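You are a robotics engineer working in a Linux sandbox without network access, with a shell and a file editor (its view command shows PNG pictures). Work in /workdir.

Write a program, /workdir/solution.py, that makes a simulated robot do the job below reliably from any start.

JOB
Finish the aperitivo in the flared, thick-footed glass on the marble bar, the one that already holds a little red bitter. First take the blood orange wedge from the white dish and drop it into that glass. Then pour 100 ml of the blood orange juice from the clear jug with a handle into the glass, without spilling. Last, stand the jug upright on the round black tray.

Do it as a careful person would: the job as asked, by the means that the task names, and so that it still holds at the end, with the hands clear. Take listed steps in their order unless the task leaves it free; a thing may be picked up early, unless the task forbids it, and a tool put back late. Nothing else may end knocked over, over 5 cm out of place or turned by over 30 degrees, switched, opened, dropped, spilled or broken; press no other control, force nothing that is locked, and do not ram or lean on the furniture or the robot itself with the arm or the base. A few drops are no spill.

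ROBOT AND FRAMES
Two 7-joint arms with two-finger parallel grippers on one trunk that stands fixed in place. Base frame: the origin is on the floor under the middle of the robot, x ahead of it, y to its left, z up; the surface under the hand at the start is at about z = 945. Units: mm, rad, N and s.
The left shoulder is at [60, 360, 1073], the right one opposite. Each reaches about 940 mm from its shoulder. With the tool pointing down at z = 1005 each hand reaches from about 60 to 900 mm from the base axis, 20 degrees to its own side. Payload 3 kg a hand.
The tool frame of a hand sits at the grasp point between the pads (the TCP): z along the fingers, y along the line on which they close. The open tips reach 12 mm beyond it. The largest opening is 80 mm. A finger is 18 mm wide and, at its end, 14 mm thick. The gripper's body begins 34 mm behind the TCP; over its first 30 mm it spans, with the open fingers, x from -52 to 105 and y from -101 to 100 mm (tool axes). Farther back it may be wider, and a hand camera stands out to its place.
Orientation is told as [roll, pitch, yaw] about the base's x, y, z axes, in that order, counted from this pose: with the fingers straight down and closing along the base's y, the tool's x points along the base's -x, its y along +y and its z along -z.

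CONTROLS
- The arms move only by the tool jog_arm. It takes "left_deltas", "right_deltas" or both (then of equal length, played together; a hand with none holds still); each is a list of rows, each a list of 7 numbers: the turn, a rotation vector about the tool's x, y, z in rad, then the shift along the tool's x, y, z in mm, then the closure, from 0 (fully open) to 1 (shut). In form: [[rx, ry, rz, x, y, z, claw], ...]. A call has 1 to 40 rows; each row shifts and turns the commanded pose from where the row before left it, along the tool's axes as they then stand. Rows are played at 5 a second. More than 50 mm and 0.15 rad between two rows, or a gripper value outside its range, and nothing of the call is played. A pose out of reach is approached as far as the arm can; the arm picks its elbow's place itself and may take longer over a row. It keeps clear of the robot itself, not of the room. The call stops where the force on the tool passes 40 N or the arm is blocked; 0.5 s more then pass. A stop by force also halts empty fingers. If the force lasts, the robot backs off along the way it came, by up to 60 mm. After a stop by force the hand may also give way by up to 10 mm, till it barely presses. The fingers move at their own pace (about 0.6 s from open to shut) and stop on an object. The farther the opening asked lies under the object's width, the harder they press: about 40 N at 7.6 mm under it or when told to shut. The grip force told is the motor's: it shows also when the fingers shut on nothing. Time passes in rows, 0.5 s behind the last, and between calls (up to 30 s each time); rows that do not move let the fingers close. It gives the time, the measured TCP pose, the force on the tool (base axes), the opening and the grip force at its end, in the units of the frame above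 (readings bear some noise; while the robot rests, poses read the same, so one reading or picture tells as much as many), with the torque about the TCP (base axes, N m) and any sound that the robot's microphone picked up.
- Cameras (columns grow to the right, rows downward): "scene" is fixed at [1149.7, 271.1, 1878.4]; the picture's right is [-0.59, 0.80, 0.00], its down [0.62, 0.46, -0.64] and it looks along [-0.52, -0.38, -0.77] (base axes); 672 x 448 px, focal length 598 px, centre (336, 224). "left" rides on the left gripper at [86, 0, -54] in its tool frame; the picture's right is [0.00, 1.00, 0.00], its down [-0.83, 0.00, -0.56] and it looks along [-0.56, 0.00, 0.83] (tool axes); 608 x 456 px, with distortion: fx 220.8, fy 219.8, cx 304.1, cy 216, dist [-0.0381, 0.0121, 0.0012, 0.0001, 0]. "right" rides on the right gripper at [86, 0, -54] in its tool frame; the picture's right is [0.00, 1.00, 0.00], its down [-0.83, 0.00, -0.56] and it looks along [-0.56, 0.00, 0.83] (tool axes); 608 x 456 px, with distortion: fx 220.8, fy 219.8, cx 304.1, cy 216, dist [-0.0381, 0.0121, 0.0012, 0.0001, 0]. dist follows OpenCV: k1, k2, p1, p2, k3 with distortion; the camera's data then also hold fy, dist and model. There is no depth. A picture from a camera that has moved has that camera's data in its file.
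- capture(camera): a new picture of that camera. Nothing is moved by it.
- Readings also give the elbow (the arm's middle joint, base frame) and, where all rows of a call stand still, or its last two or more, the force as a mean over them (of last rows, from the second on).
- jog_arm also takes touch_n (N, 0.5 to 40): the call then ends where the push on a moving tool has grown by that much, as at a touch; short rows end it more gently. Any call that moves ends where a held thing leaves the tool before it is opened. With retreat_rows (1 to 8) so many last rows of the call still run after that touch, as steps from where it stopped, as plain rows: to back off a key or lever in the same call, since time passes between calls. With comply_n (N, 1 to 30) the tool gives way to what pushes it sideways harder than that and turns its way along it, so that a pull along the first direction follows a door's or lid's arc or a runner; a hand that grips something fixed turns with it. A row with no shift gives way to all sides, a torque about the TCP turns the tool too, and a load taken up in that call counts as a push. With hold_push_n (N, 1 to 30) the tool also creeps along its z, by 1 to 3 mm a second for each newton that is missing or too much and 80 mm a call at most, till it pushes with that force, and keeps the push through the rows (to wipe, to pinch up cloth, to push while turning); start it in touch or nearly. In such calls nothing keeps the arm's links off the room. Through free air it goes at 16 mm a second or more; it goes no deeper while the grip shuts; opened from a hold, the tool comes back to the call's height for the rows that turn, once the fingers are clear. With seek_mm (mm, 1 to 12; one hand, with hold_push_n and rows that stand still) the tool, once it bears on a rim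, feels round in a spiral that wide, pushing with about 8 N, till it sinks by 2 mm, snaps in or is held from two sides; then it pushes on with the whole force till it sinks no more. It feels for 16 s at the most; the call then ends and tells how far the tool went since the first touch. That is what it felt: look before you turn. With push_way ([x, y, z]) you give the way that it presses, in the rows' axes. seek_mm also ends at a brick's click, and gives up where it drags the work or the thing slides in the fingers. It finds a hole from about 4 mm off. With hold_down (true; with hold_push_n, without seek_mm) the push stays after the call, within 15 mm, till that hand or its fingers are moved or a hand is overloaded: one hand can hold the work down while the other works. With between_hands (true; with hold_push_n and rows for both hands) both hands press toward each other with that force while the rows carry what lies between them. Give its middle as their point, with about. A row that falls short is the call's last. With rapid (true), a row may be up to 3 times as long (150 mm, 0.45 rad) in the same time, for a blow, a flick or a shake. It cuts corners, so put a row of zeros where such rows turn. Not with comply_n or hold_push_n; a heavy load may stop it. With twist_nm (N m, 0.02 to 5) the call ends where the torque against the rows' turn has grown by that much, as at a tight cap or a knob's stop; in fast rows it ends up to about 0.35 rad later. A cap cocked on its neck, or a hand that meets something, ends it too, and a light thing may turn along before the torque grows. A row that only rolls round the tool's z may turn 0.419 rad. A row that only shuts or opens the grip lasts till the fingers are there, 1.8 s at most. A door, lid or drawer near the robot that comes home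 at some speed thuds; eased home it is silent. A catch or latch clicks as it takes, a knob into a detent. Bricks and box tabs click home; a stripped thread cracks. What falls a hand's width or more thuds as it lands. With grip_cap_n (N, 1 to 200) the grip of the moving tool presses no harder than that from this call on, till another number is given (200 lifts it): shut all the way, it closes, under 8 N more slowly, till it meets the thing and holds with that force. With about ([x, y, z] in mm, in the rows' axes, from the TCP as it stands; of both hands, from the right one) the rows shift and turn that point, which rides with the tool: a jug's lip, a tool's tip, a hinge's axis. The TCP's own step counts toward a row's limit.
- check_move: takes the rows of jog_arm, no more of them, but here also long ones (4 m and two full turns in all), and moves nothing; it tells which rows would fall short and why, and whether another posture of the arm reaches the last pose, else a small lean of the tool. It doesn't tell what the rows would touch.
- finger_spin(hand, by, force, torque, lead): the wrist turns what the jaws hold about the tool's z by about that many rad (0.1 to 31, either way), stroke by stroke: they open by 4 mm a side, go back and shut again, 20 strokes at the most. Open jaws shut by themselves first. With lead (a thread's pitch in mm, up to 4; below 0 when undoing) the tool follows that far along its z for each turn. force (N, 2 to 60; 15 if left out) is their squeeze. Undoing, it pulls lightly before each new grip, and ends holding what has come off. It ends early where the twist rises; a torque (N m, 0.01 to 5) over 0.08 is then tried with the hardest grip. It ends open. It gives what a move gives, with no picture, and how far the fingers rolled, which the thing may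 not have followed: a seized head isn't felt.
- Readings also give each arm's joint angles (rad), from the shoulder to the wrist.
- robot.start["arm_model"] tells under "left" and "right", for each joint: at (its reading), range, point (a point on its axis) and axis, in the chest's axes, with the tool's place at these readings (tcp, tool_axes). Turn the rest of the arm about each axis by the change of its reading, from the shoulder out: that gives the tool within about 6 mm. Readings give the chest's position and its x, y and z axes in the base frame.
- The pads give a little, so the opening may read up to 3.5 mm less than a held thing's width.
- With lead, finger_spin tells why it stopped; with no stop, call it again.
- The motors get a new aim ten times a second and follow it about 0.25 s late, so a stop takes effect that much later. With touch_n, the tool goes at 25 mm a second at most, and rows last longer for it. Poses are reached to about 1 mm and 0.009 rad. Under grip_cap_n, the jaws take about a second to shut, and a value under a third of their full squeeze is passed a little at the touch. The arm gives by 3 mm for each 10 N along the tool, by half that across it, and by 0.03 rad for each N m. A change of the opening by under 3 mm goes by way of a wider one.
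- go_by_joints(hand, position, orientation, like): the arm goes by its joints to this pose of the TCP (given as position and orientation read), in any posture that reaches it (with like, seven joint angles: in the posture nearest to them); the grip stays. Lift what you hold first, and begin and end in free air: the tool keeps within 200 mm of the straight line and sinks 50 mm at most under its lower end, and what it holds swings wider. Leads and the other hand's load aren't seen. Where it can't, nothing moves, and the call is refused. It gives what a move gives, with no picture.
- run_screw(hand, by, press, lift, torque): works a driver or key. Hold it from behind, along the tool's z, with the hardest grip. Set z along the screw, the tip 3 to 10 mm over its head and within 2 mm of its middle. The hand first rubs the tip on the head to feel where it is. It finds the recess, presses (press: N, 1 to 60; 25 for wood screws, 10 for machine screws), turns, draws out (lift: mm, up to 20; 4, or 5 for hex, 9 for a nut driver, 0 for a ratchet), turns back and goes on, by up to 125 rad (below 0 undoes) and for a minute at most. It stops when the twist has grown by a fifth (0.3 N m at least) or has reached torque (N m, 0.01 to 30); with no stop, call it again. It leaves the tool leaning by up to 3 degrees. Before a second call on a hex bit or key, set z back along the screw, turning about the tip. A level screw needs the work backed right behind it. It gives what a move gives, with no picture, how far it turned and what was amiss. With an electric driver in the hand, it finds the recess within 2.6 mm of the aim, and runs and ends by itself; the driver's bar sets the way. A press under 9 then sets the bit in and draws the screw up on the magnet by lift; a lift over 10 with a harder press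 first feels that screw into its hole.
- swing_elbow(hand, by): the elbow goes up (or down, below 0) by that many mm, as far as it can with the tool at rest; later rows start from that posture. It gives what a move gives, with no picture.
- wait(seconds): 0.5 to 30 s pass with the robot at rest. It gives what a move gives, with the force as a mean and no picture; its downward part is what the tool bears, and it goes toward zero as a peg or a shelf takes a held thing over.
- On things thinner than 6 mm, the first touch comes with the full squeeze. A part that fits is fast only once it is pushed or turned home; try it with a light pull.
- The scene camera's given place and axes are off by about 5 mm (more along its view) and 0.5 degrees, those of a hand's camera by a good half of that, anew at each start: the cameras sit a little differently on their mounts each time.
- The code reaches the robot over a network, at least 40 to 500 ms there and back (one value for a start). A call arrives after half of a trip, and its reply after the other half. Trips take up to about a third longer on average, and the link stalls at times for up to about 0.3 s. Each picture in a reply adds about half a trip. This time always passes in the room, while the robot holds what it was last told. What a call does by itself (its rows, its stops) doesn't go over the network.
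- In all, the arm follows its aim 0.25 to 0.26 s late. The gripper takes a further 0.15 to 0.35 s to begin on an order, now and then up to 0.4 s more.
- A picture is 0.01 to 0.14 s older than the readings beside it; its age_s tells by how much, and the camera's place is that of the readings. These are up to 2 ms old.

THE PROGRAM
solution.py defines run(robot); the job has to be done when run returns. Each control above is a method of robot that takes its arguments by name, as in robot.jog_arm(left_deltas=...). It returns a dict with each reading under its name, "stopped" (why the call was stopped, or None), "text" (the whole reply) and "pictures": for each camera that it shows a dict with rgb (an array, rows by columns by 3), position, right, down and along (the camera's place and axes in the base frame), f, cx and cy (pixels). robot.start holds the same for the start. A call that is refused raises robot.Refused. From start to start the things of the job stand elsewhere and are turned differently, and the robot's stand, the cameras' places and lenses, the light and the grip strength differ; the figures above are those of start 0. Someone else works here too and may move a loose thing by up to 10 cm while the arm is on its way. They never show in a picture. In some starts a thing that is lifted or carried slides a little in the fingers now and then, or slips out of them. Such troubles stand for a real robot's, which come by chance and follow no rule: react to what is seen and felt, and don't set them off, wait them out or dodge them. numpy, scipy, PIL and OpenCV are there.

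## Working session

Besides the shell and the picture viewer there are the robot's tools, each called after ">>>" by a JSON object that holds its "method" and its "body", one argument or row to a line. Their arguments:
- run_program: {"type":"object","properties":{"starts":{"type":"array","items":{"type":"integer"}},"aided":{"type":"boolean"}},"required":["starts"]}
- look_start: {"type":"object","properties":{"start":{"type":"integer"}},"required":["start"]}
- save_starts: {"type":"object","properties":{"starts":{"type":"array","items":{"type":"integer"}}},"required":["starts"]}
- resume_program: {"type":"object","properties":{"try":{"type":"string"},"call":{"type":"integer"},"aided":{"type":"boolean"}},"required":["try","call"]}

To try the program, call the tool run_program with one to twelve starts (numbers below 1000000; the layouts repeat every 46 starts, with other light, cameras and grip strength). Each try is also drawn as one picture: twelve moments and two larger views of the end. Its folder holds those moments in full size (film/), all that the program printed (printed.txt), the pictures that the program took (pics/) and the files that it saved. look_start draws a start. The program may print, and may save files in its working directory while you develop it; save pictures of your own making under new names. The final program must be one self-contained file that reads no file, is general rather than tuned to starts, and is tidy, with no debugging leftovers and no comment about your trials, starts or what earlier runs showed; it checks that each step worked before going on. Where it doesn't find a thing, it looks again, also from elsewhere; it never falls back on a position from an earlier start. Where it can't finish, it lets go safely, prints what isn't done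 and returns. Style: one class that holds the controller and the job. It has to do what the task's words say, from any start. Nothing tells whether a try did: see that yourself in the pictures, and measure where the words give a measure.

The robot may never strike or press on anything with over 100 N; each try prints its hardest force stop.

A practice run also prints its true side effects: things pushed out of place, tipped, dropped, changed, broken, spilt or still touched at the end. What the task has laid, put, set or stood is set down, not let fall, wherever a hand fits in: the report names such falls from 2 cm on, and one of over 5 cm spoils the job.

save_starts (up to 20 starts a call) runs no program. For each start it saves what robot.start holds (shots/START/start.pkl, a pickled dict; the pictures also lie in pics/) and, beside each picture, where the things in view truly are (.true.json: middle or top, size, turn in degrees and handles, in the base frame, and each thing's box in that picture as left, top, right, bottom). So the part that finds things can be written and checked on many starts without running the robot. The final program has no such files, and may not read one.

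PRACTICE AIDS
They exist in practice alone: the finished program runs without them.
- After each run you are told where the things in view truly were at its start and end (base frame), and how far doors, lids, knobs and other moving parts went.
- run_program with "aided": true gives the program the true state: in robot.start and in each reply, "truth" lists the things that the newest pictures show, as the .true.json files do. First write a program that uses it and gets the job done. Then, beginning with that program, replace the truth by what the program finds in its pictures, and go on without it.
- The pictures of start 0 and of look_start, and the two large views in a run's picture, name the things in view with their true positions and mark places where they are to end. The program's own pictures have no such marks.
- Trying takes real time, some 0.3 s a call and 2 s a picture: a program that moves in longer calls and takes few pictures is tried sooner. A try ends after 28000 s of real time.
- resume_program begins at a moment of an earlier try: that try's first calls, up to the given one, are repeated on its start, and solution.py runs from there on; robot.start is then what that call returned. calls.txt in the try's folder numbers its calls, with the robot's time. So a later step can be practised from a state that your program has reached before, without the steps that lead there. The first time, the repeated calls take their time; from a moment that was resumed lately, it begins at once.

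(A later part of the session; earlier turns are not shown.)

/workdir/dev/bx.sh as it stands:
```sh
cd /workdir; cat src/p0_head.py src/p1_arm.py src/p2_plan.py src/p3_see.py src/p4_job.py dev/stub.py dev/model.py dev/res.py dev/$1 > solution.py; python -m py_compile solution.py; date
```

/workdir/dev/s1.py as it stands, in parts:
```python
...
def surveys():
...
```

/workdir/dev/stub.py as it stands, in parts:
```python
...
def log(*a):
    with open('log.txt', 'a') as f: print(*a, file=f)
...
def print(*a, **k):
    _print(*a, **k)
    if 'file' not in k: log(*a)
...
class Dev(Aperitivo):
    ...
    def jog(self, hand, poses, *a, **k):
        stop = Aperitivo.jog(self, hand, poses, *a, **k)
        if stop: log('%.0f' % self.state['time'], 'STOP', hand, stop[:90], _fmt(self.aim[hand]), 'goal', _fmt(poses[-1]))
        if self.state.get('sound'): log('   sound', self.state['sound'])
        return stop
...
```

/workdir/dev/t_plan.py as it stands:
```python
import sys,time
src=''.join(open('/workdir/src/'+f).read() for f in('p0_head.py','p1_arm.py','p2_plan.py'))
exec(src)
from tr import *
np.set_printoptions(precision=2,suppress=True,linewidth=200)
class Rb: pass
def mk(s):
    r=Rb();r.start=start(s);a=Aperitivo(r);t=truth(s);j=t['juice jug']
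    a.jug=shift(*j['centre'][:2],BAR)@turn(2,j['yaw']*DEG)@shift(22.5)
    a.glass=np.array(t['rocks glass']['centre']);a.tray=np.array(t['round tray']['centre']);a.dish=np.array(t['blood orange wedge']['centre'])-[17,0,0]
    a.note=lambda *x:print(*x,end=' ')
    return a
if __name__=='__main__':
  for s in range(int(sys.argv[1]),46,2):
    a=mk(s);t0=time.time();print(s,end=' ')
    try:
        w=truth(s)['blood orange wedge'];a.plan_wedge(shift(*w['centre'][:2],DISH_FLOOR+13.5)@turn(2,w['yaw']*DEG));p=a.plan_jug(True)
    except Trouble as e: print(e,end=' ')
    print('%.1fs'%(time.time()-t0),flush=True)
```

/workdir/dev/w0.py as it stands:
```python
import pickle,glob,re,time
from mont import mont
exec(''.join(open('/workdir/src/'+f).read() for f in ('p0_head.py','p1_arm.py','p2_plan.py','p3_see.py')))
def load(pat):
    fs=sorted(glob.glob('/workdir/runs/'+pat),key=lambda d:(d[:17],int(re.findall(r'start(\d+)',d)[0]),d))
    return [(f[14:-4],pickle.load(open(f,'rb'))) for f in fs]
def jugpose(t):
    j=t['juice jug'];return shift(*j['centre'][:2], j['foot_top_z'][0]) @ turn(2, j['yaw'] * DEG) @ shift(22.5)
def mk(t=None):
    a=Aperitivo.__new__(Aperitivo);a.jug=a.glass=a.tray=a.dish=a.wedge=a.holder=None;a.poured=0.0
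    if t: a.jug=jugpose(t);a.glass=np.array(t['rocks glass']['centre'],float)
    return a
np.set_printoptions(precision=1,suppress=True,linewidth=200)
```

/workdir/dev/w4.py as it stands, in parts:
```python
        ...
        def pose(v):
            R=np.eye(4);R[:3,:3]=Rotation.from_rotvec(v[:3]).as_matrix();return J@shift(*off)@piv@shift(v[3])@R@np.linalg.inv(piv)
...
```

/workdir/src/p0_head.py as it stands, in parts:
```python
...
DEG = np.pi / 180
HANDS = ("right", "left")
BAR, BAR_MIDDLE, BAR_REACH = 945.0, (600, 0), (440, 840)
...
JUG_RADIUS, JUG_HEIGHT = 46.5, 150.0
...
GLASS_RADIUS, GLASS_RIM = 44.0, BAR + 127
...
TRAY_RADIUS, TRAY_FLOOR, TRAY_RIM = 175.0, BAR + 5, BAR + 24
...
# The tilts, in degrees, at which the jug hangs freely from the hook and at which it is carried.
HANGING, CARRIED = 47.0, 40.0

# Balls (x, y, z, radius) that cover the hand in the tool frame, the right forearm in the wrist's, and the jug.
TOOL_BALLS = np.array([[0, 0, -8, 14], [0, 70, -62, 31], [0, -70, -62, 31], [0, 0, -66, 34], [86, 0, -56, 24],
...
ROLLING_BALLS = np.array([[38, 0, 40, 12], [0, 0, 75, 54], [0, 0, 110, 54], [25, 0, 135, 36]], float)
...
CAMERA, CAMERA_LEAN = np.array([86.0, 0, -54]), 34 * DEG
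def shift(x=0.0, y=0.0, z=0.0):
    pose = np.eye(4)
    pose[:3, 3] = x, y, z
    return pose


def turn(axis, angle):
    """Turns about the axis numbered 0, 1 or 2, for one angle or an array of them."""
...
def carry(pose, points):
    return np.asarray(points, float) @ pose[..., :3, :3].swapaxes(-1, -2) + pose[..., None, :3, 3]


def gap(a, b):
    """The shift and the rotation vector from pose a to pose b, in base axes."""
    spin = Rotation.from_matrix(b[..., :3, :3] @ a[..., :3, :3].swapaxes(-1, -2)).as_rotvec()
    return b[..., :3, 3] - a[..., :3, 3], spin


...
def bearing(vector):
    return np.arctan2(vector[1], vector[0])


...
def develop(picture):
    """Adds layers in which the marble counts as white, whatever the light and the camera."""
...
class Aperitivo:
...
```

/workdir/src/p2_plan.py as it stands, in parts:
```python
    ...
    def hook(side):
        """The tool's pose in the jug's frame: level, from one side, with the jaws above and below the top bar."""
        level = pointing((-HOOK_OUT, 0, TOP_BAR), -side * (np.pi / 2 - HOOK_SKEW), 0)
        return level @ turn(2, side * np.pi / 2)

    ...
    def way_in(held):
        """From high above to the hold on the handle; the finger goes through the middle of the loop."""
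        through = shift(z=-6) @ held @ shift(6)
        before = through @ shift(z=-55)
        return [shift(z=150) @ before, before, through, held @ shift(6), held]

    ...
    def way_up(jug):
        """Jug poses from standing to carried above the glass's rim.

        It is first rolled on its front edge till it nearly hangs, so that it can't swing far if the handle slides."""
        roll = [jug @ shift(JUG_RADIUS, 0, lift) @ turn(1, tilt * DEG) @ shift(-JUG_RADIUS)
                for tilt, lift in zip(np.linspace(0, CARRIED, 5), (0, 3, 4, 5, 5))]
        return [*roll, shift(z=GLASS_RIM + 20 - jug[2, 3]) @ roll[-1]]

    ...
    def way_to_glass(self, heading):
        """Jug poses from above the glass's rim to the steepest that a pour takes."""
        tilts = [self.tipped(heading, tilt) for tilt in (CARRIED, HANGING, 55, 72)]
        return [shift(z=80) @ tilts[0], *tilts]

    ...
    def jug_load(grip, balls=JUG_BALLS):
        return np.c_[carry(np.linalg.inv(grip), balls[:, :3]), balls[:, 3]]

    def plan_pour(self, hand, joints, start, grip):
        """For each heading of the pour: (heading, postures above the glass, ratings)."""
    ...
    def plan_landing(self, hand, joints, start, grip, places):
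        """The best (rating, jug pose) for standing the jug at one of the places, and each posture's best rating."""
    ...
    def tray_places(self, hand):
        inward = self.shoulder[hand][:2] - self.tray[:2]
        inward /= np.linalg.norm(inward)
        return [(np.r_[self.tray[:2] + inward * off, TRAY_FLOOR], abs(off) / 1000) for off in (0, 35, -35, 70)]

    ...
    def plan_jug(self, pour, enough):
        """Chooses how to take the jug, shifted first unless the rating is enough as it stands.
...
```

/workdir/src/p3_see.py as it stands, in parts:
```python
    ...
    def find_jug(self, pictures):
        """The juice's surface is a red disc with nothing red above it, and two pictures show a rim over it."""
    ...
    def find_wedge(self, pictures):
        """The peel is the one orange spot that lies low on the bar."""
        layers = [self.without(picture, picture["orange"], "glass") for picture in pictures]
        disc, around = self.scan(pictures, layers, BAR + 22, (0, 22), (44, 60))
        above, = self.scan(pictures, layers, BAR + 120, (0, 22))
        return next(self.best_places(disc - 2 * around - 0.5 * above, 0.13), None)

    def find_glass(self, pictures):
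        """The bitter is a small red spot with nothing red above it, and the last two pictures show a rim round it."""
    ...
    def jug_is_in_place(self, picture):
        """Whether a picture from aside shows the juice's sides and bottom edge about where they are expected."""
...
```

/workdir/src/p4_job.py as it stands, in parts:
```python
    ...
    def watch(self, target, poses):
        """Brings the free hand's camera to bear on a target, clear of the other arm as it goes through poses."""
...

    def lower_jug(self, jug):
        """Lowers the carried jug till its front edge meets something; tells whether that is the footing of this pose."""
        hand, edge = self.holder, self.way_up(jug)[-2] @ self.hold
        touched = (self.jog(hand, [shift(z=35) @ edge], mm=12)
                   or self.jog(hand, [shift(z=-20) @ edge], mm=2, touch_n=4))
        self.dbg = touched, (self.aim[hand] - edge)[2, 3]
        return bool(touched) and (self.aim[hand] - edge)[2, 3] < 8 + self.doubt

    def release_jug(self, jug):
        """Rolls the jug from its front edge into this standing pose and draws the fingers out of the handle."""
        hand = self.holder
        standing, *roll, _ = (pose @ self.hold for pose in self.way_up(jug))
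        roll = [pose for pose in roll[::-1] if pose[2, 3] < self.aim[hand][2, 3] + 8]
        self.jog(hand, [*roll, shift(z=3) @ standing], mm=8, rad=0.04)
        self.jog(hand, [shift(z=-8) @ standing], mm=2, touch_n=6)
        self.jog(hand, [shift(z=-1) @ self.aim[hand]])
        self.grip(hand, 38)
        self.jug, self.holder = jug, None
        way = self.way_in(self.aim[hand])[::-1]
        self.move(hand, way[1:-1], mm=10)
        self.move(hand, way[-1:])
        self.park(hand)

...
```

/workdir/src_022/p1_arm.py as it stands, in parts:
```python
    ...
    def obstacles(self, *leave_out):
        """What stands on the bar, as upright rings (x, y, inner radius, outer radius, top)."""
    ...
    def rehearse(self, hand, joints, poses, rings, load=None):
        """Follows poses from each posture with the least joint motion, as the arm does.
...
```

```bash
cd /workdir; cat > dev/ed.py <<'EOF'
def sub(f, a, b, n=1):
    s = open(f).read()
    assert s.count(a) >= 1, (f, a)
    if n == 1: assert s.count(a) == 1, (f, a, s.count(a))
    open(f, 'w').write(s.replace(a, b))
def between(f, a, z, b):
    s = open(f).read(); i = s.index(a); j = s.index(z, i)
    open(f, 'w').write(s[:i] + b + s[j:])
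H, A, P, S, J = ('/workdir/src/' + f for f in ('p0_head.py', 'p1_arm.py', 'p2_plan.py', 'p3_see.py', 'p4_job.py'))
D = '/workdir/dev/stub.py'
EOF
cd dev; python - <<'EOF'
from ed import *
between(J, '    def lower_jug', '    def release_jug', '''    def lower_jug(self, jug):
        """Lowers the carried jug till its front edge meets something; tells whether that is the footing of this pose."""
        hand, on_edge = self.holder, shift(z=-ROLL_LIFTS[-1]) @ self.way_up(jug)[-2]
        touching = on_edge @ self.hold
        touched = (self.jog(hand, [shift(z=35) @ touching], mm=12)
                   or self.jog(hand, [shift(z=-15) @ touching], mm=2, touch_n=4))
        self.dbg = touched, (self.aim[hand] - touching)[2, 3]
        if not touched or (self.aim[hand] - touching)[2, 3] > 12 + self.doubt:
            return False
        self.hold = np.linalg.inv(on_edge) @ self.aim[hand]
        return True

''')
sub(P, 'zip(np.linspace(0, CARRIED, 5), (0, 3, 4, 5, 5))', 'zip(np.linspace(0, CARRIED, len(ROLL_LIFTS)), ROLL_LIFTS)')
sub(H, 'HANGING, CARRIED = 47.0, 40.0\n', 'HANGING, CARRIED = 47.0, 40.0\nROLL_LIFTS = 0, 3, 4, 5, 5\n')
EOF
cat > s2.py <<'EOF'
from s1 import *
for run,k,P,q in surveys():
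    a=mk();a.poured=q;t0=time.time()
    j=a.find_jug(P);line='%s #%d jug %s %s'%(run,k,j,np.round(a.dbg,2).tolist())
    if k==5:
        a.jug=shift(*j);a.glass=a.find_glass(P);w=a.find_wedge(P);line+=' glass %s wedge %s %.2f'%(a.glass,w,Aperitivo.dbg)
    print(line,'%.1fs'%(time.time()-t0),flush=True)
EOF
cat > t8.py <<'EOF'
from t_plan import *
exec('class A2(Aperitivo):\n'+open('/workdir/src/p4_job.py').read().split('\n\n\ndef run')[0])
PARK=[-0.3, -0.6, 0, 1.75, 0, 2.0, -0.3]
Rb.Refused=ZeroDivisionError
for s in eval(sys.argv[1]):
    a=mk(s);a.__class__=A2;t0=time.time();print(s,end=' ')
    for h in HANDS: a.state[h+'_joint angles']=PARK
    try:
        h,side,q,sh=a.plan_jug(True,0.35);print('j',h[0],side,'%.2f'%a.dbg,'shift' if sh else '',end=' ')
        if sh:
            old=a.jug;a.jug=sh[3][-3]@np.linalg.inv(sh[3][2])@a.jug;print('%.0f'%np.linalg.norm(gap(old,a.jug)[0]),end=' ')
        g=a.hook(side);up=[p@g for p in a.way_up(a.jug)]
        q=a.rehearse(h,q,a.way_in(a.jug@g)+up[1:],[])[0]
        plans=a.plan_pour(h,q,up[-1],g);heading,q,r=max(plans,key=lambda p:p[2].max())
        high,*tilts=[p@g for p in a.way_to_glass(heading)]
        a.state[h+'_joint angles']=q[0];a.aim[h]=high;a.holder=h;a.hold=g
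        (rl,jug),_=a.plan_landing(h,q,high,g,a.tray_places(h))
        print('pour %.2f land %.2f'%(r.max(),rl),end=' ')
        def travel(hand,pose,posture):
            cam=carry(pose,[CAMERA])[0]-[*a.glass[:2],GLASS_RIM];print('cam',cam.round(),end=' ')
        a.travel=travel;a.watch(np.array([*a.glass[:2],GLASS_RIM]),[tilts[0],tilts[-1],tilts[1]])
    except RuntimeError as e: print(e,end=' ')
    print('%.1fs'%(time.time()-t0),flush=True)
EOF
export OMP_NUM_THREADS=1; (timeout 560 python t8.py 'range(46)' > o0.txt 2>&1 &) ; timeout 550 python s2.py; cat o0.txt
```

```text
021_start12 #5 jug [508.  96. 945.] [0.7699999809265137, 0.8600000143051147] glass [ 894.   20. 1072.] wedge [624. 292. 945.] 0.51 0.8s
021_start12 #35 jug [ 476. -432.  945.] [0.6200000047683716, 0.6200000047683716] 0.2s
021_start13 #5 jug [ 480. -124.  945.] [0.7400000095367432, 0.7699999809265137] glass [ 894.   75. 1072.] wedge [624.  76. 945.] 0.45 0.6s
021_start13 #25 jug [ 484. -120.  945.] [0.75, 0.8600000143051147] 0.2s
021_start13 #37 jug [ 484. -120.  945.] [0.75, 0.8600000143051147] 0.2s
021_start13 #49 jug [ 484. -120.  945.] [0.75, 0.8500000238418579] 0.2s
021_start13 #77 jug [ 568. -500.  945.] [0.5, 0.7200000286102295] 0.2s
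021_start16 #5 jug [580.  -4. 945.] [0.6299999952316284, 0.8399999737739563] glass [ 891.  -28. 1072.] wedge [560. 156. 945.] 0.47 0.5s
021_start16 #40 jug [ 488. -488.  945.] [0.49000000953674316, 0.5099999904632568] 0.2s
021_start18 #5 jug [432. -80. 945.] [0.7799999713897705, 0.699999988079071] glass [ 840.   21. 1072.] wedge [536. 208. 945.] 0.50 0.5s
021_start18 #38 jug [ 448. -368.  945.] [0.5699999928474426, 0.75] 0.2s
021_start2 #5 jug [620.  96. 945.] [0.7300000190734863, 0.8199999928474426] glass [ 936.   67. 1072.] wedge [680. 340. 945.] 0.43 0.5s
021_start2 #38 jug [ 556. -368.  945.] [0.5600000023841858, 0.5199999809265137] 0.2s
021_start24 #5 jug [652. 124. 945.] [0.7300000190734863, 0.7799999713897705] glass [ 889.  -30. 1072.] wedge [628. 332. 945.] 0.48 0.6s
021_start24 #38 jug [ 552. -200.  945.] [0.6899999976158142, 0.75] 0.2s
021_start36 #5 jug [500. 144. 945.] [0.7799999713897705, 0.7900000214576721] glass [ 944.   68. 1072.] wedge [676. 396. 945.] 0.40 0.6s
021_start36 #28 jug [508. 140. 945.] [0.8100000023841858, 0.7699999809265137] 0.2s
021_start36 #41 jug [512. 144. 945.] [0.800000011920929, 0.7799999713897705] 0.2s
021_start36 #58 jug [512. 144. 945.] [0.8100000023841858, 0.7599999904632568] 0.2s
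021_start36 #65 jug [512. 144. 945.] [0.8100000023841858, 0.7599999904632568] 0.2s
021_start4 #5 jug [712.  48. 945.] [0.7300000190734863, 0.8700000047683716] glass [ 886.   69. 1072.] wedge [488. 252. 945.] 0.59 0.5s
021_start4 #38 jug [ 620. -304.  945.] [0.5199999809265137, 0.5600000023841858] 0.2s
021_start44 #5 jug [ 692. -120.  945.] [0.75, 0.800000011920929] glass [ 885.   24. 1072.] wedge [628.  40. 945.] 0.49 0.5s
021_start44 #22 jug [ 692. -120.  945.] [0.7599999904632568, 0.7699999809265137] 0.2s
021_start44 #34 jug [ 688. -120.  945.] [0.75, 0.800000011920929] 0.2s
021_start44 #43 jug [ 684. -120.  945.] [0.75, 0.8100000023841858] 0.2s
021_start44 #55 jug [ 676. -132.  945.] [0.75, 0.800000011920929] 0.2s
021_start6 #5 jug [ 652. -104.  945.] [0.7300000190734863, 0.8899999856948853] glass [ 885.   20. 1072.] wedge [664. 204. 945.] 0.48 0.5s
021_start6 #36 jug [ 476. -420.  945.] [0.5799999833106995, 0.699999988079071] 0.2s
021_start7 #5 jug [660. -20. 945.] [0.5799999833106995, 0.8199999928474426] glass [ 842.  -28. 1072.] wedge [576. 220. 945.] 0.46 0.6s
021_start7 #38 jug [ 504. -436.  945.] [0.5799999833106995, 0.5899999737739563] 0.2s
021_start9 #5 jug [544. 264. 945.] [0.7300000190734863, 0.7400000095367432] glass [ 894.   69. 1072.] wedge [628. 440. 945.] 0.51 0.6s
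021_start9 #30 jug [552. 264. 945.] [0.7200000286102295, 0.6700000166893005] 0.2s
021_start9 #41 jug [548. 264. 945.] [0.7300000190734863, 0.6800000071525574] 0.2s
021_start9 #52 jug [548. 256. 945.] [0.7300000190734863, 0.699999988079071] 0.2s
021_start9 #63 jug [552. 256. 945.] [0.7200000286102295, 0.699999988079071] 0.2s
022_start46 #5 jug [ 620. -104.  945.] [0.5799999833106995, 0.8199999928474426] glass [ 892.   19. 1072.] wedge [688. 204. 945.] 0.45 0.5s
022_start46 #37 jug [ 640. -464.  945.] [0.699999988079071, 0.6399999856948853] 0.2s
022_start47 #5 jug [484. 100. 945.] [0.699999988079071, 0.7799999713897705] glass [ 886.   21. 1072.] wedge [628. 264. 945.] 0.40 0.6s
022_start47 #11 jug [484. 100. 945.] [0.699999988079071, 0.800000011920929] 0.2s
022_start47 #43 jug [ 580. -380.  945.] [0.5899999737739563, 0.47999998927116394] 0.2s
022_start49 #5 jug [ 784. -184.  945.] [0.6600000262260437, 0.699999988079071] glass [ 893.  -28. 1072.] wedge [628.  80. 945.] 0.46 0.5s
022_start49 #36 jug [ 564. -524.  945.] [0.47999998927116394, 0.5699999928474426] 0.3s
022_start49 #41 jug [ 564. -524.  945.] [0.49000000953674316, 0.5699999928474426] 0.2s
022_start49 #46 jug [ 564. -524.  945.] [0.49000000953674316, 0.5600000023841858] 0.3s
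022_start49 #51 jug [ 564. -524.  945.] [0.49000000953674316, 0.5600000023841858] 0.2s
022_start49 #56 jug [ 564. -524.  945.] [0.49000000953674316, 0.5699999928474426] 0.2s
022_start51 #5 jug [624. 148. 945.] [0.7099999785423279, 0.75] glass [ 886.   22. 1072.] wedge [624. 324. 945.] 0.50 0.5s
022_start51 #41 jug [ 552. -204.  945.] [0.7099999785423279, 0.7400000095367432] 0.2s
022_start52 #5 jug [ 652. -100.  945.] [0.6800000071525574, 0.8799999952316284] glass [ 890.   22. 1072.] wedge [668. 212. 945.] 0.42 0.5s
022_start52 #41 jug [ 472. -420.  945.] [0.6299999952316284, 0.6499999761581421] 0.2s
022_start54 #5 jug [668.  -4. 945.] [0.6800000071525574, 0.75] glass [ 891.   23. 1072.] wedge [472. 208. 945.] 0.60 0.5s
022_start54 #41 jug [ 516. -308.  945.] [0.6700000166893005, 0.49000000953674316] 0.2s
022_start55 #5 jug [540. 260. 945.] [0.7400000095367432, 0.7699999809265137] glass [ 891.   68. 1072.] wedge [624. 440. 945.] 0.39 0.5s
022_start55 #40 jug [ 604. -112.  945.] [0.47999998927116394, 0.7400000095367432] 0.2s
022_start56 #5 jug [644. -44. 945.] [0.7099999785423279, 0.8100000023841858] glass [ 889.   22. 1072.] wedge [484. 204. 945.] 0.59 0.5s
022_start56 #37 jug [ 488. -316.  945.] [0.699999988079071, 0.6899999976158142] 0.2s
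022_start59 #5 jug [ 484. -120.  945.] [0.7400000095367432, 0.7799999713897705] glass [ 894.   72. 1072.] wedge [628.  80. 945.] 0.47 0.5s
022_start59 #21 jug [ 488. -116.  945.] [0.75, 0.8799999952316284] 0.2s
022_start59 #51 jug [ 568. -496.  945.] [0.5600000023841858, 0.6000000238418579] 0.2s
022_start70 #5 jug [652. 120. 945.] [0.6899999976158142, 0.7699999809265137] glass [ 886.  -30. 1072.] wedge [628. 328. 945.] 0.44 0.5s
022_start70 #37 jug [ 552. -200.  945.] [0.7400000095367432, 0.7200000286102295] 0.2s
022_start82 #5 jug [500. 140. 945.] [0.7300000190734863, 0.8199999928474426] glass [ 935.   72. 1072.] wedge [676. 396. 945.] 0.36 0.5s
022_start82 #43 jug [ 648. -368.  945.] [0.6800000071525574, 0.5899999737739563] 0.2s
022_start90 #5 jug [ 692. -120.  945.] [0.6899999976158142, 0.7699999809265137] glass [ 889.   21. 1072.] wedge [628.  36. 945.] 0.44 0.5s
022_start90 #21 jug None [0.3499999940395355, 0.14000000059604645] 0.2s
022_start90 #26 jug None [0.3400000035762787, 0.15000000596046448] 0.2s
022_start90 #31 jug None [0.3499999940395355, 0.15000000596046448] 0.2s
022_start90 #36 jug None [0.25, 0.12999999523162842] 0.3s
022_start90 #41 jug None [0.3499999940395355, 0.15000000596046448] 0.2s
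0 j r -1 0.54  pour 0.55 land 0.58 cam [-60. 143. 221.] 4.9s
1 j r -1 0.55  pour 0.55 land 0.50 cam [-60. 143. 221.] 3.4s
```

```bash
cd /workdir/dev; cat > j1.py <<'EOF'
from w0 import *
for run in sorted(glob.glob('/workdir/runs/022_*')):
    txt=open(run+'/log.txt').read();L=dict(load(run[14:]+'/c*.pkl'))
    for k,rest in re.findall(r'#(\d+) fit_jug (.*)',txt):
        d=[v for n,v in L.items() if '/c%02d_'%int(k) in n][0]
        if d['holder'] or d['state'][[n for n in L if '/c%02d_'%int(k) in n][0].split('_')[-1]+'_opening']<30: continue
        a=mk();a.jug=d['me']['jug'];t0=time.time();p=develop(d['pic']);r=a.jug_is_in_place(p);print(run[14:],k,r,a.dbg,rest[:5],rest.split('|')[1],'%.1fs'%(time.time()-t0),end=' ')
        j=a.jug;out=[]
        for dx,dy in((25,0),(-25,0),(0,25),(0,-25),(60,0),(0,60),(-60,0),(0,-60),(40,40),(-40,40),(40,-40),(-40,-40)):
            a.jug=j@shift(dx,dy);out.append(int(a.jug_is_in_place(p)))
        print(out)
EOF
OMP_NUM_THREADS=1 python j1.py; sleep 200; cat o0.txt
```

```text
022_start46 13 True (np.float32(0.14860834), array([-1,  2,  1])) (0.15  [-2.1  2.5  1.6  0.   0.   0. ]  0.8s [0, 0, 0, 0, 0, 0, 0, 0, 0, 0, 0, 0]
022_start47 19 True (np.float32(0.14181687), array([ 0, -1,  3])) (0.14  [ 0.1 -0.9  2.4  0.   0.   0. ]  0.4s [0, 0, 0, 0, 0, 0, 0, 0, 0, 0, 0, 0]
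022_start49 16 True (np.float32(0.13190284), array([-3,  1,  3])) (0.13  [-3.   0.9  2.6  0.   0.   0. ]  0.4s [0, 0, 0, 0, 0, 0, 0, 0, 0, 0, 0, 0]
022_start51 16 True (np.float32(0.16834071), array([ 2, -3,  4])) (0.17  [ 2.9 -2.7  3.1  0.   0.   0. ]  0.6s [0, 0, 0, 0, 0, 0, 0, 0, 0, 0, 0, 0]
022_start52 13 True (np.float32(0.14329469), array([0, 1, 2])) (0.14  [0.  0.9 1.9 0.  0.  0. ]  0.6s [0, 0, 0, 0, 0, 0, 0, 0, 0, 0, 0, 0]
022_start54 16 True (np.float32(0.15408905), array([-2, -4, -1])) (0.15  [-2.8 -4.3 -0.1  0.   0.   0. ]  0.4s [0, 0, 0, 0, 0, 0, 0, 0, 0, 0, 0, 0]
022_start55 16 True (np.float32(0.15849526), array([-6, -1,  1])) (0.16  [-5.  -0.3  0.3  0.   0.   0. ]  0.5s [0, 0, 0, 0, 0, 0, 0, 0, 0, 0, 0, 0]
022_start56 13 True (np.float32(0.16141957), array([ 1, -2,  2])) (0.16  [-0.3 -1.4  2.8  0.   0.   0. ]  0.4s [0, 0, 0, 0, 0, 0, 0, 0, 0, 0, 0, 0]
022_start59 16 True (np.float32(0.17570974), array([-5, -3,  2])) (0.18  [-4.5 -2.7  1.6  0.   0.   0. ]  0.3s [0, 0, 0, 0, 0, 0, 0, 0, 0, 0, 0, 0]
022_start59 24 True (np.float32(0.17010395), array([-4, -2,  1])) (0.17  [-4.3 -2.1  1.7  0.   0.   0. ]  0.4s [0, 0, 0, 0, 0, 0, 0, 0, 0, 0, 0, 0]
022_start70 13 True (np.float32(0.16649723), array([4, 1, 2])) (0.17  [4.  0.9 2.2 0.  0.  0. ]  0.3s [0, 0, 0, 0, 0, 0, 0, 0, 0, 0, 0, 0]
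022_start82 16 True (np.float32(0.16983607), array([0, 0, 3])) (0.17  [ 1.2 -0.9  2.   0.   0.   0. ]  0.4s [0, 0, 0, 0, 0, 0, 0, 0, 0, 0, 0, 0]
022_start90 13 True (np.float32(0.15534462), array([1, 0, 1])) (0.16  [1.3 0.  0.4 0.  0.  0. ]  0.4s [0, 0, 0, 0, 0, 0, 0, 0, 0, 0, 0, 0]
0 j r -1 0.54  pour 0.55 land 0.58 cam [-60. 143. 221.] 4.9s
1 j r -1 0.55  pour 0.55 land 0.50 cam [-60. 143. 221.] 3.4s
2 j l 1 0.11 shift 0 pour 0.44 land 0.05 cam [ -87. -255.  322.] 104.5s
3 j r 1 0.46 shift 70 pour 0.51 land 0.57 cam [-53. 146. 221.] 3.1s
4 j r 1 0.30 shift 0 pour 0.34 land 0.47 cam [-67. 139. 221.] 20.2s
5 j l 1 0.44  pour 0.44 land 0.29 cam [ -94. -253.  322.] 2.8s
6 j r 1 0.49 shift 0 pour 0.55 land 0.34 cam [-60. 143. 221.] 5.7s
7 j r 1 0.54 shift 0 pour 0.70 land 0.39 cam [-85. 256. 322.] 4.0s
8 j r 1 0.45 shift 0 pour 0.50 land 0.31 cam [-60. 143. 221.] 6.2s
9 j l -1 0.40 shift 0 pour 0.45 land 0.27 cam [ -81. -257.  322.] 9.6s
10 j l 1 0.42  pour 0.58 land 0.22 cam [ -54. -145.  221.] 4.1s
11 j l 1 0.38 shift 60 pour 0.64 land 0.22 cam [ -47. -148.  221.] 16.9s
12 j r -1 0.47  pour 0.55 land 0.33 cam [-60. 143. 221.] 3.7s
13 j r -1 0.31 shift 0 pour 0.34 land 0.47 cam [-166.  344.  382.] 16.0s
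14 j r -1 0.39 shift 60 pour 0.69 land 0.26 cam [-49. 147. 221.] 12.8s
15 j r 1 0.37 shift 0 pour 0.53 land 0.21 cam [-60. 143. 221.] 5.4s
16 j r 1 0.52 shift 0 pour 0.58 land 0.38 cam [-53. 146. 221.] 4.0s
17 j r -1 0.31 shift 0 pour 0.34 land 0.31 cam [-67. 139. 221.] 25.9s
18 j l 1 0.38 shift 70 pour 0.76 land 0.22 cam [ -50. -147.  221.] 8.8s
19 j l 1 0.38 shift 0 pour 0.63 land 0.22 cam [ -47. -148.  221.] 5.8s
20 j r 1 0.42 shift 0 pour 0.52 land 0.48 cam [-26. 153. 221.] 3.4s
21 j l 1 0.40 shift 0 pour 0.60 land 0.24 cam [ -47. -148.  221.] 10.0s
22 j r 1 0.41  pour 0.63 land 0.31 cam [-53. 146. 221.] 3.4s
23 j r 1 0.51  pour 0.51 land 0.59 cam [-60. 143. 221.] 4.4s
24 j l -1 0.43  pour 0.53 land 0.23 cam [ -61. -142.  221.] 5.0s
25 j r 1 0.38 shift 0 pour 0.62 land 0.22 cam [-73. 159. 303.] 3.9s
26 j r -1 0.47 shift 0 pour 0.52 land 0.52 cam [-60. 143. 221.] 4.2s
27 j r 1 0.64 shift 0 pour 0.79 land 0.53 cam [ -9. 155. 221.] 4.4s
28 j r -1 0.40  pour 0.55 land 0.47 cam [-60. 143. 221.] 5.0s
```

```bash
cd /workdir/dev; sleep 120; tail -18 o0.txt; grep -h "plan_jug" ../runs/021_start2/printed.txt | cut -c1-150; cat > t9.py <<'EOF'
from t_plan import *
PARK=[-0.3, -0.6, 0, 1.75, 0, 2.0, -0.3]
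s=int(sys.argv[1]);a=mk(s);print(a.jug[:3,3],bearing(a.jug[:2,0])/DEG,a.glass,a.tray,a.dish,a.shoulder)
for h in HANDS: a.state[h+'_joint angles']=PARK
for hand in HANDS:
  for side in (1,-1):
    for swing in (10,-20,35):
        place=a.jug[:2,3];jug=shift(*place,BAR)@turn(2,bearing(place-a.shoulder[hand][:2])+side*swing*DEG)
        grip=a.hook(side);way=a.way_in(jug@grip);rings=a.obstacles('jug')
        entries,rating=a.entries(hand,way[0],a.obstacles())
        if not len(entries): continue
        joints,reached=a.rehearse(hand,entries,way,rings);up=[p@grip for p in a.way_up(jug)]
        joints,lifted=a.rehearse(hand,joints,up,rings,a.jug_load(grip,ROLLING_BALLS))
        print(hand,side,swing,'entry %.2f reached %.2f lifted %.2f'%(rating.max(),reached.max(),np.minimum(reached,lifted).max()),end=' ')
        k=np.minimum(reached,lifted)>0.1
        if k.any():
            plans=a.plan_pour(hand,joints[k],up[-1],grip);print('pour',[round(p[2].max(),2) for p in plans],end=' ')
            if plans:
                heading,q,r=max(plans,key=lambda p:p[2].max());st=a.way_to_glass(heading)[0]@grip
                print('land %.2f'%a.plan_landing(hand,q,st,grip,a.tray_places(hand))[0][0],end='')
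        print()
EOF
OMP_NUM_THREADS=1 python t9.py 2
```

```text
21 j l 1 0.40 shift 0 pour 0.60 land 0.24 cam [ -47. -148.  221.] 10.0s
22 j r 1 0.41  pour 0.63 land 0.31 cam [-53. 146. 221.] 3.4s
23 j r 1 0.51  pour 0.51 land 0.59 cam [-60. 143. 221.] 4.4s
24 j l -1 0.43  pour 0.53 land 0.23 cam [ -61. -142.  221.] 5.0s
25 j r 1 0.38 shift 0 pour 0.62 land 0.22 cam [-73. 159. 303.] 3.9s
26 j r -1 0.47 shift 0 pour 0.52 land 0.52 cam [-60. 143. 221.] 4.2s
27 j r 1 0.64 shift 0 pour 0.79 land 0.53 cam [ -9. 155. 221.] 4.4s
28 j r -1 0.40  pour 0.55 land 0.47 cam [-60. 143. 221.] 5.0s
29 j r 1 0.41 shift 0 pour 0.57 land 0.26 cam [-65. 141. 221.] 3.6s
30 j l 1 0.38  pour 0.38 land 0.22 cam [ -94. -253.  322.] 2.6s
31 j r -1 0.50 shift 0 pour 0.55 land 0.61 cam [-60. 143. 221.] 7.0s
32 j r 1 0.47 shift 0 pour 0.52 land 0.50 cam [-60. 143. 221.] 3.3s
33 j r -1 0.34  pour 0.34 land 0.15 cam [-117.  243.  322.] 17.6s
34 j r 1 0.49 shift 0 pour 0.54 land 0.63 cam [-215.  163.  322.] 5.2s
35 j l -1 0.40  pour 0.73 land 0.23 cam [ -43. -149.  221.] 5.0s
36 j l 1 0.12  pour 0.31 land 0.00 cam [-343. -168.  382.] 80.1s
37 j r 1 0.41 shift 0 pour 0.48 land 0.26 cam [-17. 154. 221.] 6.6s
38 j r 1 0.41 shift 0 pour 0.53 land 0.26 cam [-26. 153. 221.] 8.2s
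79 #12 plan_jug (left, 1, [ 0.7 -0.4 -0.3  2.5  2.   0.8 -0.8], (0.69, right, [ 0.5  0.2  0.2  1.4 -0.   1.5 -1. ], (<[ 528.2   46.4 1224. ] -79.8>, <
119 #15 plan_jug (left, 1, [ 0.8 -0.5 -0.5  2.5  1.9  0.8 -0.8], None) | 0.43 
[620.46  96.24 945.  ] 50.0 [ 938.   71. 1014.] [ 553. -372.  957.] [660. 346. 966.] {'right': array([  60. , -360. , 1073.1]), 'left': array([  60. ,  360. , 1073.1])}
right 1 10 entry 0.95 reached 0.75 lifted 0.71 pour [np.float64(-0.09), np.float64(-0.67)] land 0.23
right 1 -20 entry 0.65 reached 0.59 lifted -0.00 
right 1 35 entry 0.87 reached 0.55 lifted 0.55 pour [np.float64(-0.14), np.float64(-0.66)] land 0.22
right -1 10 entry 1.06 reached 0.86 lifted 0.74 pour [np.float64(-0.33), np.float64(-0.54)] land 0.00
right -1 -20 entry 0.77 reached 0.80 lifted -0.16 
right -1 35 entry 0.88 reached 0.79 lifted 0.66 pour [np.float64(-0.2), np.float64(-0.71)] land 0.00
left 1 10 entry 0.72 reached 0.67 lifted 0.67 pour [np.float64(0.45), np.float64(0.44), np.float64(0.05), np.float64(0.09)] land 0.05
left 1 -20 entry 1.21 reached 0.09 lifted 0.09 
left 1 35 entry 0.53 reached 0.55 lifted 0.49 pour [np.float64(0.43), np.float64(0.42), np.float64(0.03)] land 0.05
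left -1 10 entry 0.73 reached 0.66 lifted 0.66 pour [np.float64(0.42), np.float64(0.46), np.float64(0.03), np.float64(0.11)] land 0.05
left -1 -20 entry 0.67 reached 0.52 lifted 0.52 pour [np.float64(0.42), np.float64(0.46), np.float64(0.02), np.float64(0.17)] land 0.05
left -1 35 entry 0.61 reached 0.51 lifted 0.47 pour [np.float64(0.42), np.float64(0.46), np.float64(0.03)] land 0.05
```

```bash
cd /workdir/dev; tail -8 o0.txt; cat > t10.py <<'EOF'
from t_plan import *
PARK=[-0.3, -0.6, 0, 1.75, 0, 2.0, -0.3]
for s in eval(sys.argv[1]):
  a=mk(s);print(s,a.glass,a.tray)
  for h in HANDS: a.state[h+'_joint angles']=PARK
  hand='left'
  for side in (1,-1):
        place=a.jug[:2,3];jug=shift(*place,BAR)@turn(2,bearing(place-a.shoulder[hand][:2])+side*10*DEG)
        grip=a.hook(side);way=a.way_in(jug@grip);rings=a.obstacles('jug')
        entries,rating=a.entries(hand,way[0],a.obstacles())
        up=[p@grip for p in a.way_up(jug)]
        joints,lifted=a.rehearse(hand,entries,way+up,rings)
        k=lifted>0.1
        if not k.any(): continue
        plans=a.plan_pour(hand,joints[k],up[-1],grip)
        heading,q,r=max(plans,key=lambda p:p[2].max());st=a.way_to_glass(heading)[0]@grip;q=q[r>0.2]
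        load=a.jug_load(grip,ROLLING_BALLS)
        inward=a.shoulder[hand][:2]-a.tray[:2];inward/=np.linalg.norm(inward)
        for off in (35,70,95):
            place=np.r_[a.tray[:2]+inward*off,TRAY_FLOOR];print(' side',side,'off',off,end=' ')
            for swing in (-90,-60,-30,0,30,60,90,120,150):
                jug=shift(*place)@turn(2,bearing(place-a.shoulder[hand])+side*swing*DEG)
                down=[p@grip for p in a.way_up(jug)[::-1]]
                t,r0=a.rehearse(hand,q,[st,down[0]],rings,load);t,r1=a.rehearse(hand,t,down,rings,load);r2=a.rehearse(hand,t,a.way_in(down[-1])[::-1],rings)[1]
                k=np.minimum(np.minimum(r0,r1),r2).argmax();print('%d:%.2f/%.2f/%.2f'%(swing,r0[k],r1[k],r2[k]),end=' ')
            print()
EOF
OMP_NUM_THREADS=1 python t10.py '[2,36,10]'
```

```text
31 j r -1 0.50 shift 0 pour 0.55 land 0.61 cam [-60. 143. 221.] 7.0s
32 j r 1 0.47 shift 0 pour 0.52 land 0.50 cam [-60. 143. 221.] 3.3s
33 j r -1 0.34  pour 0.34 land 0.15 cam [-117.  243.  322.] 17.6s
34 j r 1 0.49 shift 0 pour 0.54 land 0.63 cam [-215.  163.  322.] 5.2s
35 j l -1 0.40  pour 0.73 land 0.23 cam [ -43. -149.  221.] 5.0s
36 j l 1 0.12  pour 0.31 land 0.00 cam [-343. -168.  382.] 80.1s
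37 j r 1 0.41 shift 0 pour 0.48 land 0.26 cam [-17. 154. 221.] 6.6s
38 j r 1 0.41 shift 0 pour 0.53 land 0.26 cam [-26. 153. 221.] 8.2s
2 [ 938.   71. 1014.] [ 553. -372.  957.]
 side 1 off 35 -90:-0.07/-75.92/-67.44 -60:-0.92/-55.65/-36.64 -30:-0.73/-39.26/-8.31 0:-11.63/-9.54/-3.98 30:-0.08/-1.65/-53.48 60:0.60/-0.05/-0.15 90:-0.07/-0.70/-3.05 120:-0.07/-3.87/-3.65 150:-0.04/-27.40/-15.13 
 side 1 off 70 -90:-1.18/-57.73/-40.95 -60:-1.39/-30.55/-28.55 -30:-0.14/-67.85/-47.40 0:-0.15/-40.88/-20.78 30:0.53/0.19/0.12 60:0.27/-0.00/-0.18 90:-0.02/-0.77/-4.96 120:-0.14/-2.02/-3.10 150:-0.00/-34.00/-11.98 
 side 1 off 95 -90:-1.25/-71.39/-47.47 -60:-0.22/-60.75/-24.05 -30:-0.41/-38.06/-9.99 0:-2.22/-13.53/-12.57 30:0.39/0.25/0.37 60:0.36/-0.01/-0.18 90:0.06/-0.03/-1.22 120:-0.08/-2.20/-3.47 150:-0.06/-35.02/-8.58 
 side -1 off 35 -90:-0.03/-84.31/-98.63 -60:-1.29/-60.90/-62.49 -30:-0.81/-51.25/-9.71 0:-3.98/-51.28/-8.64 30:-0.09/-0.55/-72.95 60:0.62/-0.05/-0.22 90:0.47/-0.02/-0.83 120:0.11/-0.09/-4.10 150:-0.01/-7.98/-8.16 
 side -1 off 70 -90:-3.67/-90.99/-87.40 -60:-0.74/-41.62/-28.06 -30:-24.82/-16.76/-7.07 0:-14.33/-4.77/-1.72 30:0.51/0.14/0.12 60:0.65/-0.05/-0.22 90:0.42/-0.07/-1.42 120:0.08/-0.02/-2.86 150:-0.00/-10.07/-8.67 
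 side -1 off 95 -90:-3.16/-30.64/-28.93 -60:-2.61/-20.50/-21.39 -30:-1.89/-81.82/-83.48 0:-1.41/-17.89/-23.86 30:0.65/0.26/0.08 60:0.66/-0.05/-0.22 90:0.45/-0.07/-1.61 120:0.07/-0.03/-2.98 150:0.04/-0.06/-3.04 
36 [ 938.   71. 1014.] [ 652. -363.  957.]
 side 1 off 35 -90:-0.01/-108.60/-74.03 -60:-0.14/-109.16/-78.41 -30:-0.05/-100.28/-77.69 0:-0.13/-32.27/-8.65 30:-0.01/-5.13/-44.15 60:-0.73/-0.24/-56.48 90:0.01/-0.00/-3.26 120:-0.10/-4.30/-5.13 150:-0.13/-31.69/-20.87 
 side 1 off 70 -90:-0.14/-108.42/-71.02 -60:-1.30/-98.35/-96.27 -30:-5.15/-62.34/-59.78 0:-0.08/-84.31/-45.63 30:-1.18/-1.54/-28.25 60:0.41/-0.07/-0.09 90:-0.04/-0.33/-2.47 120:-0.01/-4.79/-4.11 150:-0.16/-28.99/-12.13 
 side 1 off 95 -90:-0.13/-99.63/-88.93 -60:-0.03/-93.09/-70.79 -30:-0.03/-65.92/-48.47 0:-4.28/-22.75/-6.71 30:0.11/0.26/0.37 60:0.35/-0.01/-0.20 90:-0.00/-0.10/-4.01 120:-0.02/-4.70/-3.73 150:-0.11/-28.22/-9.06 
10 [ 888.   21. 1014.] [ 490. -309.  957.]
 side 1 off 35 -90:-0.61/-61.39/-62.00 -60:-0.50/-78.11/-82.64 -30:-3.38/-77.44/-43.63 0:-1.60/-0.19/-52.16 30:0.76/0.48/0.13 60:0.41/-0.02/-0.19 90:0.15/-0.00/-1.10 120:-0.13/-0.59/-3.67 150:-0.08/-20.71/-21.71 
 side 1 off 70 -90:-1.57/-82.45/-44.71 -60:-0.04/-75.88/-21.34 -30:-1.38/-4.86/-4.79 0:0.43/0.24/0.12 30:0.41/0.24/0.12 60:0.51/-0.02/-0.19 90:0.39/-0.04/-0.54 120:-0.06/-0.68/-4.38 150:-0.03/-34.00/-7.75 
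 side 1 off 95 -90:-0.05/-83.15/-54.99 -60:-0.13/-55.97/-42.02 -30:-0.19/-19.42/-4.18 0:0.67/0.40/0.22 30:0.77/0.52/0.37 60:0.54/-0.04/-0.12 90:0.46/-0.10/-0.60 120:-0.19/-0.38/-4.24 150:-0.12/-16.96/-26.45 
 side -1 off 35 -90:-1.78/-67.14/-37.29 -60:-0.76/-31.51/-28.81 -30:-6.23/-36.53/-8.25 0:-2.02/-0.53/-76.17 30:0.38/-0.03/-0.03 60:0.76/-0.02/-0.19 90:0.66/-0.56/-2.20 120:-0.25/-1.10/-4.04 150:-0.24/-15.83/-3.77 
 side -1 off 70 -90:-3.83/-64.34/-62.18 -60:-0.71/-58.16/-50.19 -30:-1.63/-5.80/-5.89 0:0.13/-0.06/-0.21 30:0.20/-0.00/-0.00 60:0.58/-0.01/-0.18 90:0.50/-0.64/-3.66 120:-0.02/-0.44/-2.46 150:-0.14/-15.62/-3.55 
 side -1 off 95 -90:-1.34/-42.68/-48.00 -60:-0.67/-22.65/-16.68 -30:-1.49/-3.73/-5.25 0:0.25/-0.03/-0.35 30:0.07/0.01/-0.24 60:0.45/-0.01/-0.18 90:0.62/-0.74/-4.00 120:-0.04/-0.14/-3.64 150:-0.09/-15.46/-3.48 
```

```bash
cd /workdir/dev; tail -8 o0.txt; python - <<'EOF'
from ed import *
between(P, '    def way_up', '    def tipped', '''    def way_up(jug, drawn=0):
        """Jug poses from standing to carried above the glass's rim.

        It is first rolled on its front edge till it nearly hangs, so that it can't swing far if the handle slides.
        Where the reach is short, the edge is drawn back meanwhile."""
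        roll = [jug @ shift(JUG_RADIUS - drawn * part, 0, lift) @ turn(1, part * CARRIED * DEG) @ shift(-JUG_RADIUS)
                for part, lift in zip(np.linspace(0, 1, len(ROLL_LIFTS)), ROLL_LIFTS)]
        return [*roll, shift(z=GLASS_RIM + 20 - jug[2, 3]) @ roll[-1]]

''')
EOF
sed -i 's/for off in (35,70,95):/for off,dr in ((35,50),(35,100),(70,50),(70,100),(90,50),(90,100)):/; s/a.way_up(jug)\[::-1\]/a.way_up(jug,dr)[::-1]/; s/(-90,-60,-30,0,30,60,90,120,150)/(-30,-15,0,15,30,45,60)/; s/.off.,off,end/"off",off,dr,end/' t10.py; OMP_NUM_THREADS=1 python t10.py '[2,36,10]'
```

```text
31 j r -1 0.50 shift 0 pour 0.55 land 0.61 cam [-60. 143. 221.] 7.0s
32 j r 1 0.47 shift 0 pour 0.52 land 0.50 cam [-60. 143. 221.] 3.3s
33 j r -1 0.34  pour 0.34 land 0.15 cam [-117.  243.  322.] 17.6s
34 j r 1 0.49 shift 0 pour 0.54 land 0.63 cam [-215.  163.  322.] 5.2s
35 j l -1 0.40  pour 0.73 land 0.23 cam [ -43. -149.  221.] 5.0s
36 j l 1 0.12  pour 0.31 land 0.00 cam [-343. -168.  382.] 80.1s
37 j r 1 0.41 shift 0 pour 0.48 land 0.26 cam [-17. 154. 221.] 6.6s
38 j r 1 0.41 shift 0 pour 0.53 land 0.26 cam [-26. 153. 221.] 8.2s
2 [ 938.   71. 1014.] [ 553. -372.  957.]
 side 1 off 35 50 -30:-0.66/-31.27/-9.07 -15:-1.59/-7.73/-3.78 0:-1.93/-5.03/-4.13 15:0.21/0.34/0.14 30:0.63/0.23/0.13 45:0.29/0.11/0.09 60:0.52/-0.03/-0.15 
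 side 1 off 35 100 -30:-0.11/-80.82/-44.58 -15:-0.77/-4.34/-1.44 0:0.19/0.15/0.12 15:0.72/0.41/0.14 30:0.73/0.24/0.13 45:0.58/0.10/0.08 60:0.27/-0.03/-0.20 
 side 1 off 70 50 -30:-10.12/-15.95/-1.72 -15:-0.84/-37.01/-6.66 0:-0.17/-0.13/-54.38 15:0.61/0.23/0.12 30:0.74/0.19/0.12 45:0.41/0.12/0.10 60:0.34/-0.02/-0.19 
 side 1 off 70 100 -30:-0.29/-19.77/-3.72 -15:-0.08/-2.32/-2.37 0:0.60/0.17/0.12 15:0.69/0.22/0.12 30:0.73/0.22/0.12 45:0.56/0.10/0.09 60:0.43/-0.04/-0.20 
 side 1 off 90 50 -30:-0.10/-72.37/-60.87 -15:-0.86/-22.62/-4.59 0:0.28/0.20/0.16 15:0.71/0.35/0.24 30:0.49/0.33/0.27 45:0.50/0.12/0.11 60:0.43/-0.02/-0.19 
 side 1 off 90 100 -30:-0.45/-26.26/-4.42 -15:-0.54/-0.22/-45.63 0:0.60/0.18/0.16 15:0.71/0.35/0.24 30:0.63/0.35/0.27 45:0.60/0.11/0.09 60:0.53/-0.04/-0.20 
 side -1 off 35 50 -30:-1.08/-87.59/-51.28 -15:-0.45/-22.04/-18.94 0:-0.77/-4.12/-21.66 15:0.17/0.30/0.13 30:0.60/0.20/0.13 45:0.63/-0.02/-0.02 60:0.66/-0.06/-0.23 
 side -1 off 35 100 -30:-1.05/-21.23/-46.78 -15:-0.65/-6.62/-11.41 0:0.15/0.07/0.07 15:0.68/0.36/0.13 30:0.68/0.20/0.13 45:0.66/-0.03/-0.03 60:0.67/-0.07/-0.24 
 side -1 off 70 50 -30:-0.24/-14.18/-5.33 -15:-0.21/-54.79/-75.76 0:-1.02/-1.60/-58.42 15:0.56/0.36/-0.07 30:0.59/0.14/0.12 45:0.67/0.00/-0.00 60:0.66/-0.06/-0.23 
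 side -1 off 70 100 -30:-8.81/-19.01/-6.83 -15:-0.15/-11.06/-1.37 0:0.48/0.36/-0.12 15:0.57/0.36/-0.07 30:0.59/0.16/0.12 45:0.68/-0.00/-0.01 60:0.67/-0.07/-0.23 
 side -1 off 90 50 -30:-0.68/-28.44/-4.72 -15:-0.75/-5.25/-59.42 0:0.22/0.28/-0.24 15:0.62/0.37/-0.18 30:0.67/0.26/0.11 45:0.68/0.01/0.00 60:0.67/-0.06/-0.23 
 side -1 off 90 100 -30:-0.23/-76.13/-20.18 -15:-0.40/-0.22/-69.85 0:0.47/0.31/-0.24 15:0.46/0.37/-0.18 30:0.64/0.27/0.11 45:0.68/0.01/-0.00 60:0.67/-0.00/-0.23 
36 [ 938.   71. 1014.] [ 652. -363.  957.]
 side 1 off 35 50 -30:-0.08/-74.62/-85.47 -15:-10.96/-22.00/-12.71 0:-1.52/-7.14/-7.01 15:-1.53/-2.29/-1.56 30:0.16/-0.01/-42.13 45:0.27/0.35/0.13 60:0.31/-0.03/-0.04 
 side 1 off 35 100 -30:-4.44/-73.01/-104.60 -15:-0.26/-47.30/-6.85 0:-2.67/-16.39/-3.34 15:0.14/0.17/0.14 30:0.52/0.58/0.13 45:0.36/0.37/0.13 60:0.12/-0.04/-0.16 
 side 1 off 70 50 -30:-0.45/-112.16/-89.37 -15:-0.21/-11.96/-20.64 0:-1.42/-4.39/-1.60 15:-0.36/0.09/0.12 30:0.42/0.36/0.12 45:0.46/0.36/0.12 60:0.23/-0.07/-0.23 
 side 1 off 70 100 -30:-10.40/-17.41/-13.14 -15:-3.29/-19.17/-36.64 0:-0.60/0.05/0.12 15:0.53/0.36/0.12 30:0.55/0.36/0.12 45:0.30/0.30/0.12 60:0.11/-0.01/-1.30 
 side 1 off 90 50 -30:-7.12/-32.57/-5.52 -15:-1.42/-10.22/-2.10 0:-1.26/-5.93/-5.28 15:0.19/0.31/0.24 30:0.59/0.44/0.27 45:0.42/0.34/0.26 60:0.20/-0.07/-0.43 
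 side 1 off 90 100 -30:-1.55/-22.10/-6.14 -15:-0.37/-6.55/-10.12 0:0.17/0.30/0.16 15:0.63/0.41/0.24 30:0.52/0.44/0.27 45:0.27/0.26/0.19 60:0.15/-0.00/-1.07 
10 [ 888.   21. 1014.] [ 490. -309.  957.]
 side 1 off 35 50 -30:-0.10/-7.87/-7.04 -15:-5.25/-0.65/-6.38 0:0.43/0.21/0.12 15:0.70/0.47/0.14 30:0.54/0.38/0.13 45:0.73/0.19/0.13 60:0.50/-0.04/-0.20 
 side 1 off 35 100 -30:-3.48/-11.73/-2.01 -15:0.43/0.24/0.12 0:0.46/0.22/0.12 15:0.70/0.50/0.14 30:0.72/0.58/0.13 45:0.73/0.43/0.13 60:0.51/-0.06/-0.21 
 side 1 off 70 50 -30:-0.95/-18.56/-11.18 -15:0.34/0.23/0.12 0:0.46/0.27/0.12 15:0.70/0.36/0.12 30:0.44/0.32/0.12 45:0.73/0.36/0.12 60:0.52/-0.04/-0.20 
 side 1 off 70 100 -30:-0.41/-3.52/-6.49 -15:0.47/0.26/0.12 0:0.58/0.36/0.12 15:0.70/0.36/0.12 30:0.44/0.30/0.12 45:0.73/0.36/0.12 60:0.53/-0.06/-0.21 
 side 1 off 90 50 -30:-0.19/-3.15/-2.92 -15:0.47/0.25/0.12 0:0.81/0.37/0.16 15:0.70/0.41/0.24 30:0.44/0.34/0.27 45:0.74/0.38/0.26 60:0.58/-0.03/-0.13 
 side 1 off 90 100 -30:0.24/0.21/0.12 -15:0.47/0.28/0.12 0:0.80/0.37/0.16 15:0.70/0.41/0.24 30:0.44/0.32/0.27 45:0.69/0.38/0.26 60:0.50/-0.06/-0.21 
 side -1 off 35 50 -30:-1.73/-6.37/-7.25 -15:-2.15/-5.43/-52.20 0:0.42/-0.01/-0.02 15:0.31/0.07/-0.21 30:0.37/-0.02/-0.02 45:0.61/0.39/0.13 60:0.76/-0.03/-0.19 
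 side -1 off 35 100 -30:-4.18/-19.01/-1.31 -15:0.09/0.00/-0.01 0:0.15/-0.01/-0.02 15:0.15/0.07/-0.21 30:0.35/-0.01/-0.01 45:0.64/0.43/0.13 60:0.76/-0.05/-0.20 
 side -1 off 70 50 -30:-8.59/-3.76/-28.46 -15:0.23/-0.04/-0.17 0:0.23/-0.03/-0.21 15:0.12/-0.03/-0.12 30:0.18/0.14/-0.10 45:0.42/0.15/0.12 60:0.78/-0.03/-0.19 
 side -1 off 70 100 -30:-2.16/-0.58/-51.51 -15:-0.10/-0.11/-3.69 0:-0.04/-0.04/-3.16 15:-0.04/-0.04/-3.89 30:0.16/0.14/-0.10 45:0.52/0.15/0.12 60:0.76/-0.05/-0.19 
 side -1 off 90 50 -30:-0.00/-14.04/-9.95 -15:0.17/-0.05/-0.38 0:0.12/-0.02/-0.86 15:0.01/-0.03/-1.46 30:0.07/0.04/-0.21 45:0.31/0.10/0.04 60:0.70/-0.03/-0.19 
 side -1 off 90 100 -30:-0.07/-0.10/-11.23 -15:-0.00/-0.24/-3.06 0:-0.15/-0.15/-3.13 15:-0.14/-0.14/-3.91 30:0.05/0.04/-0.21 45:0.42/0.11/0.04 60:0.76/-0.04/-0.19 
```

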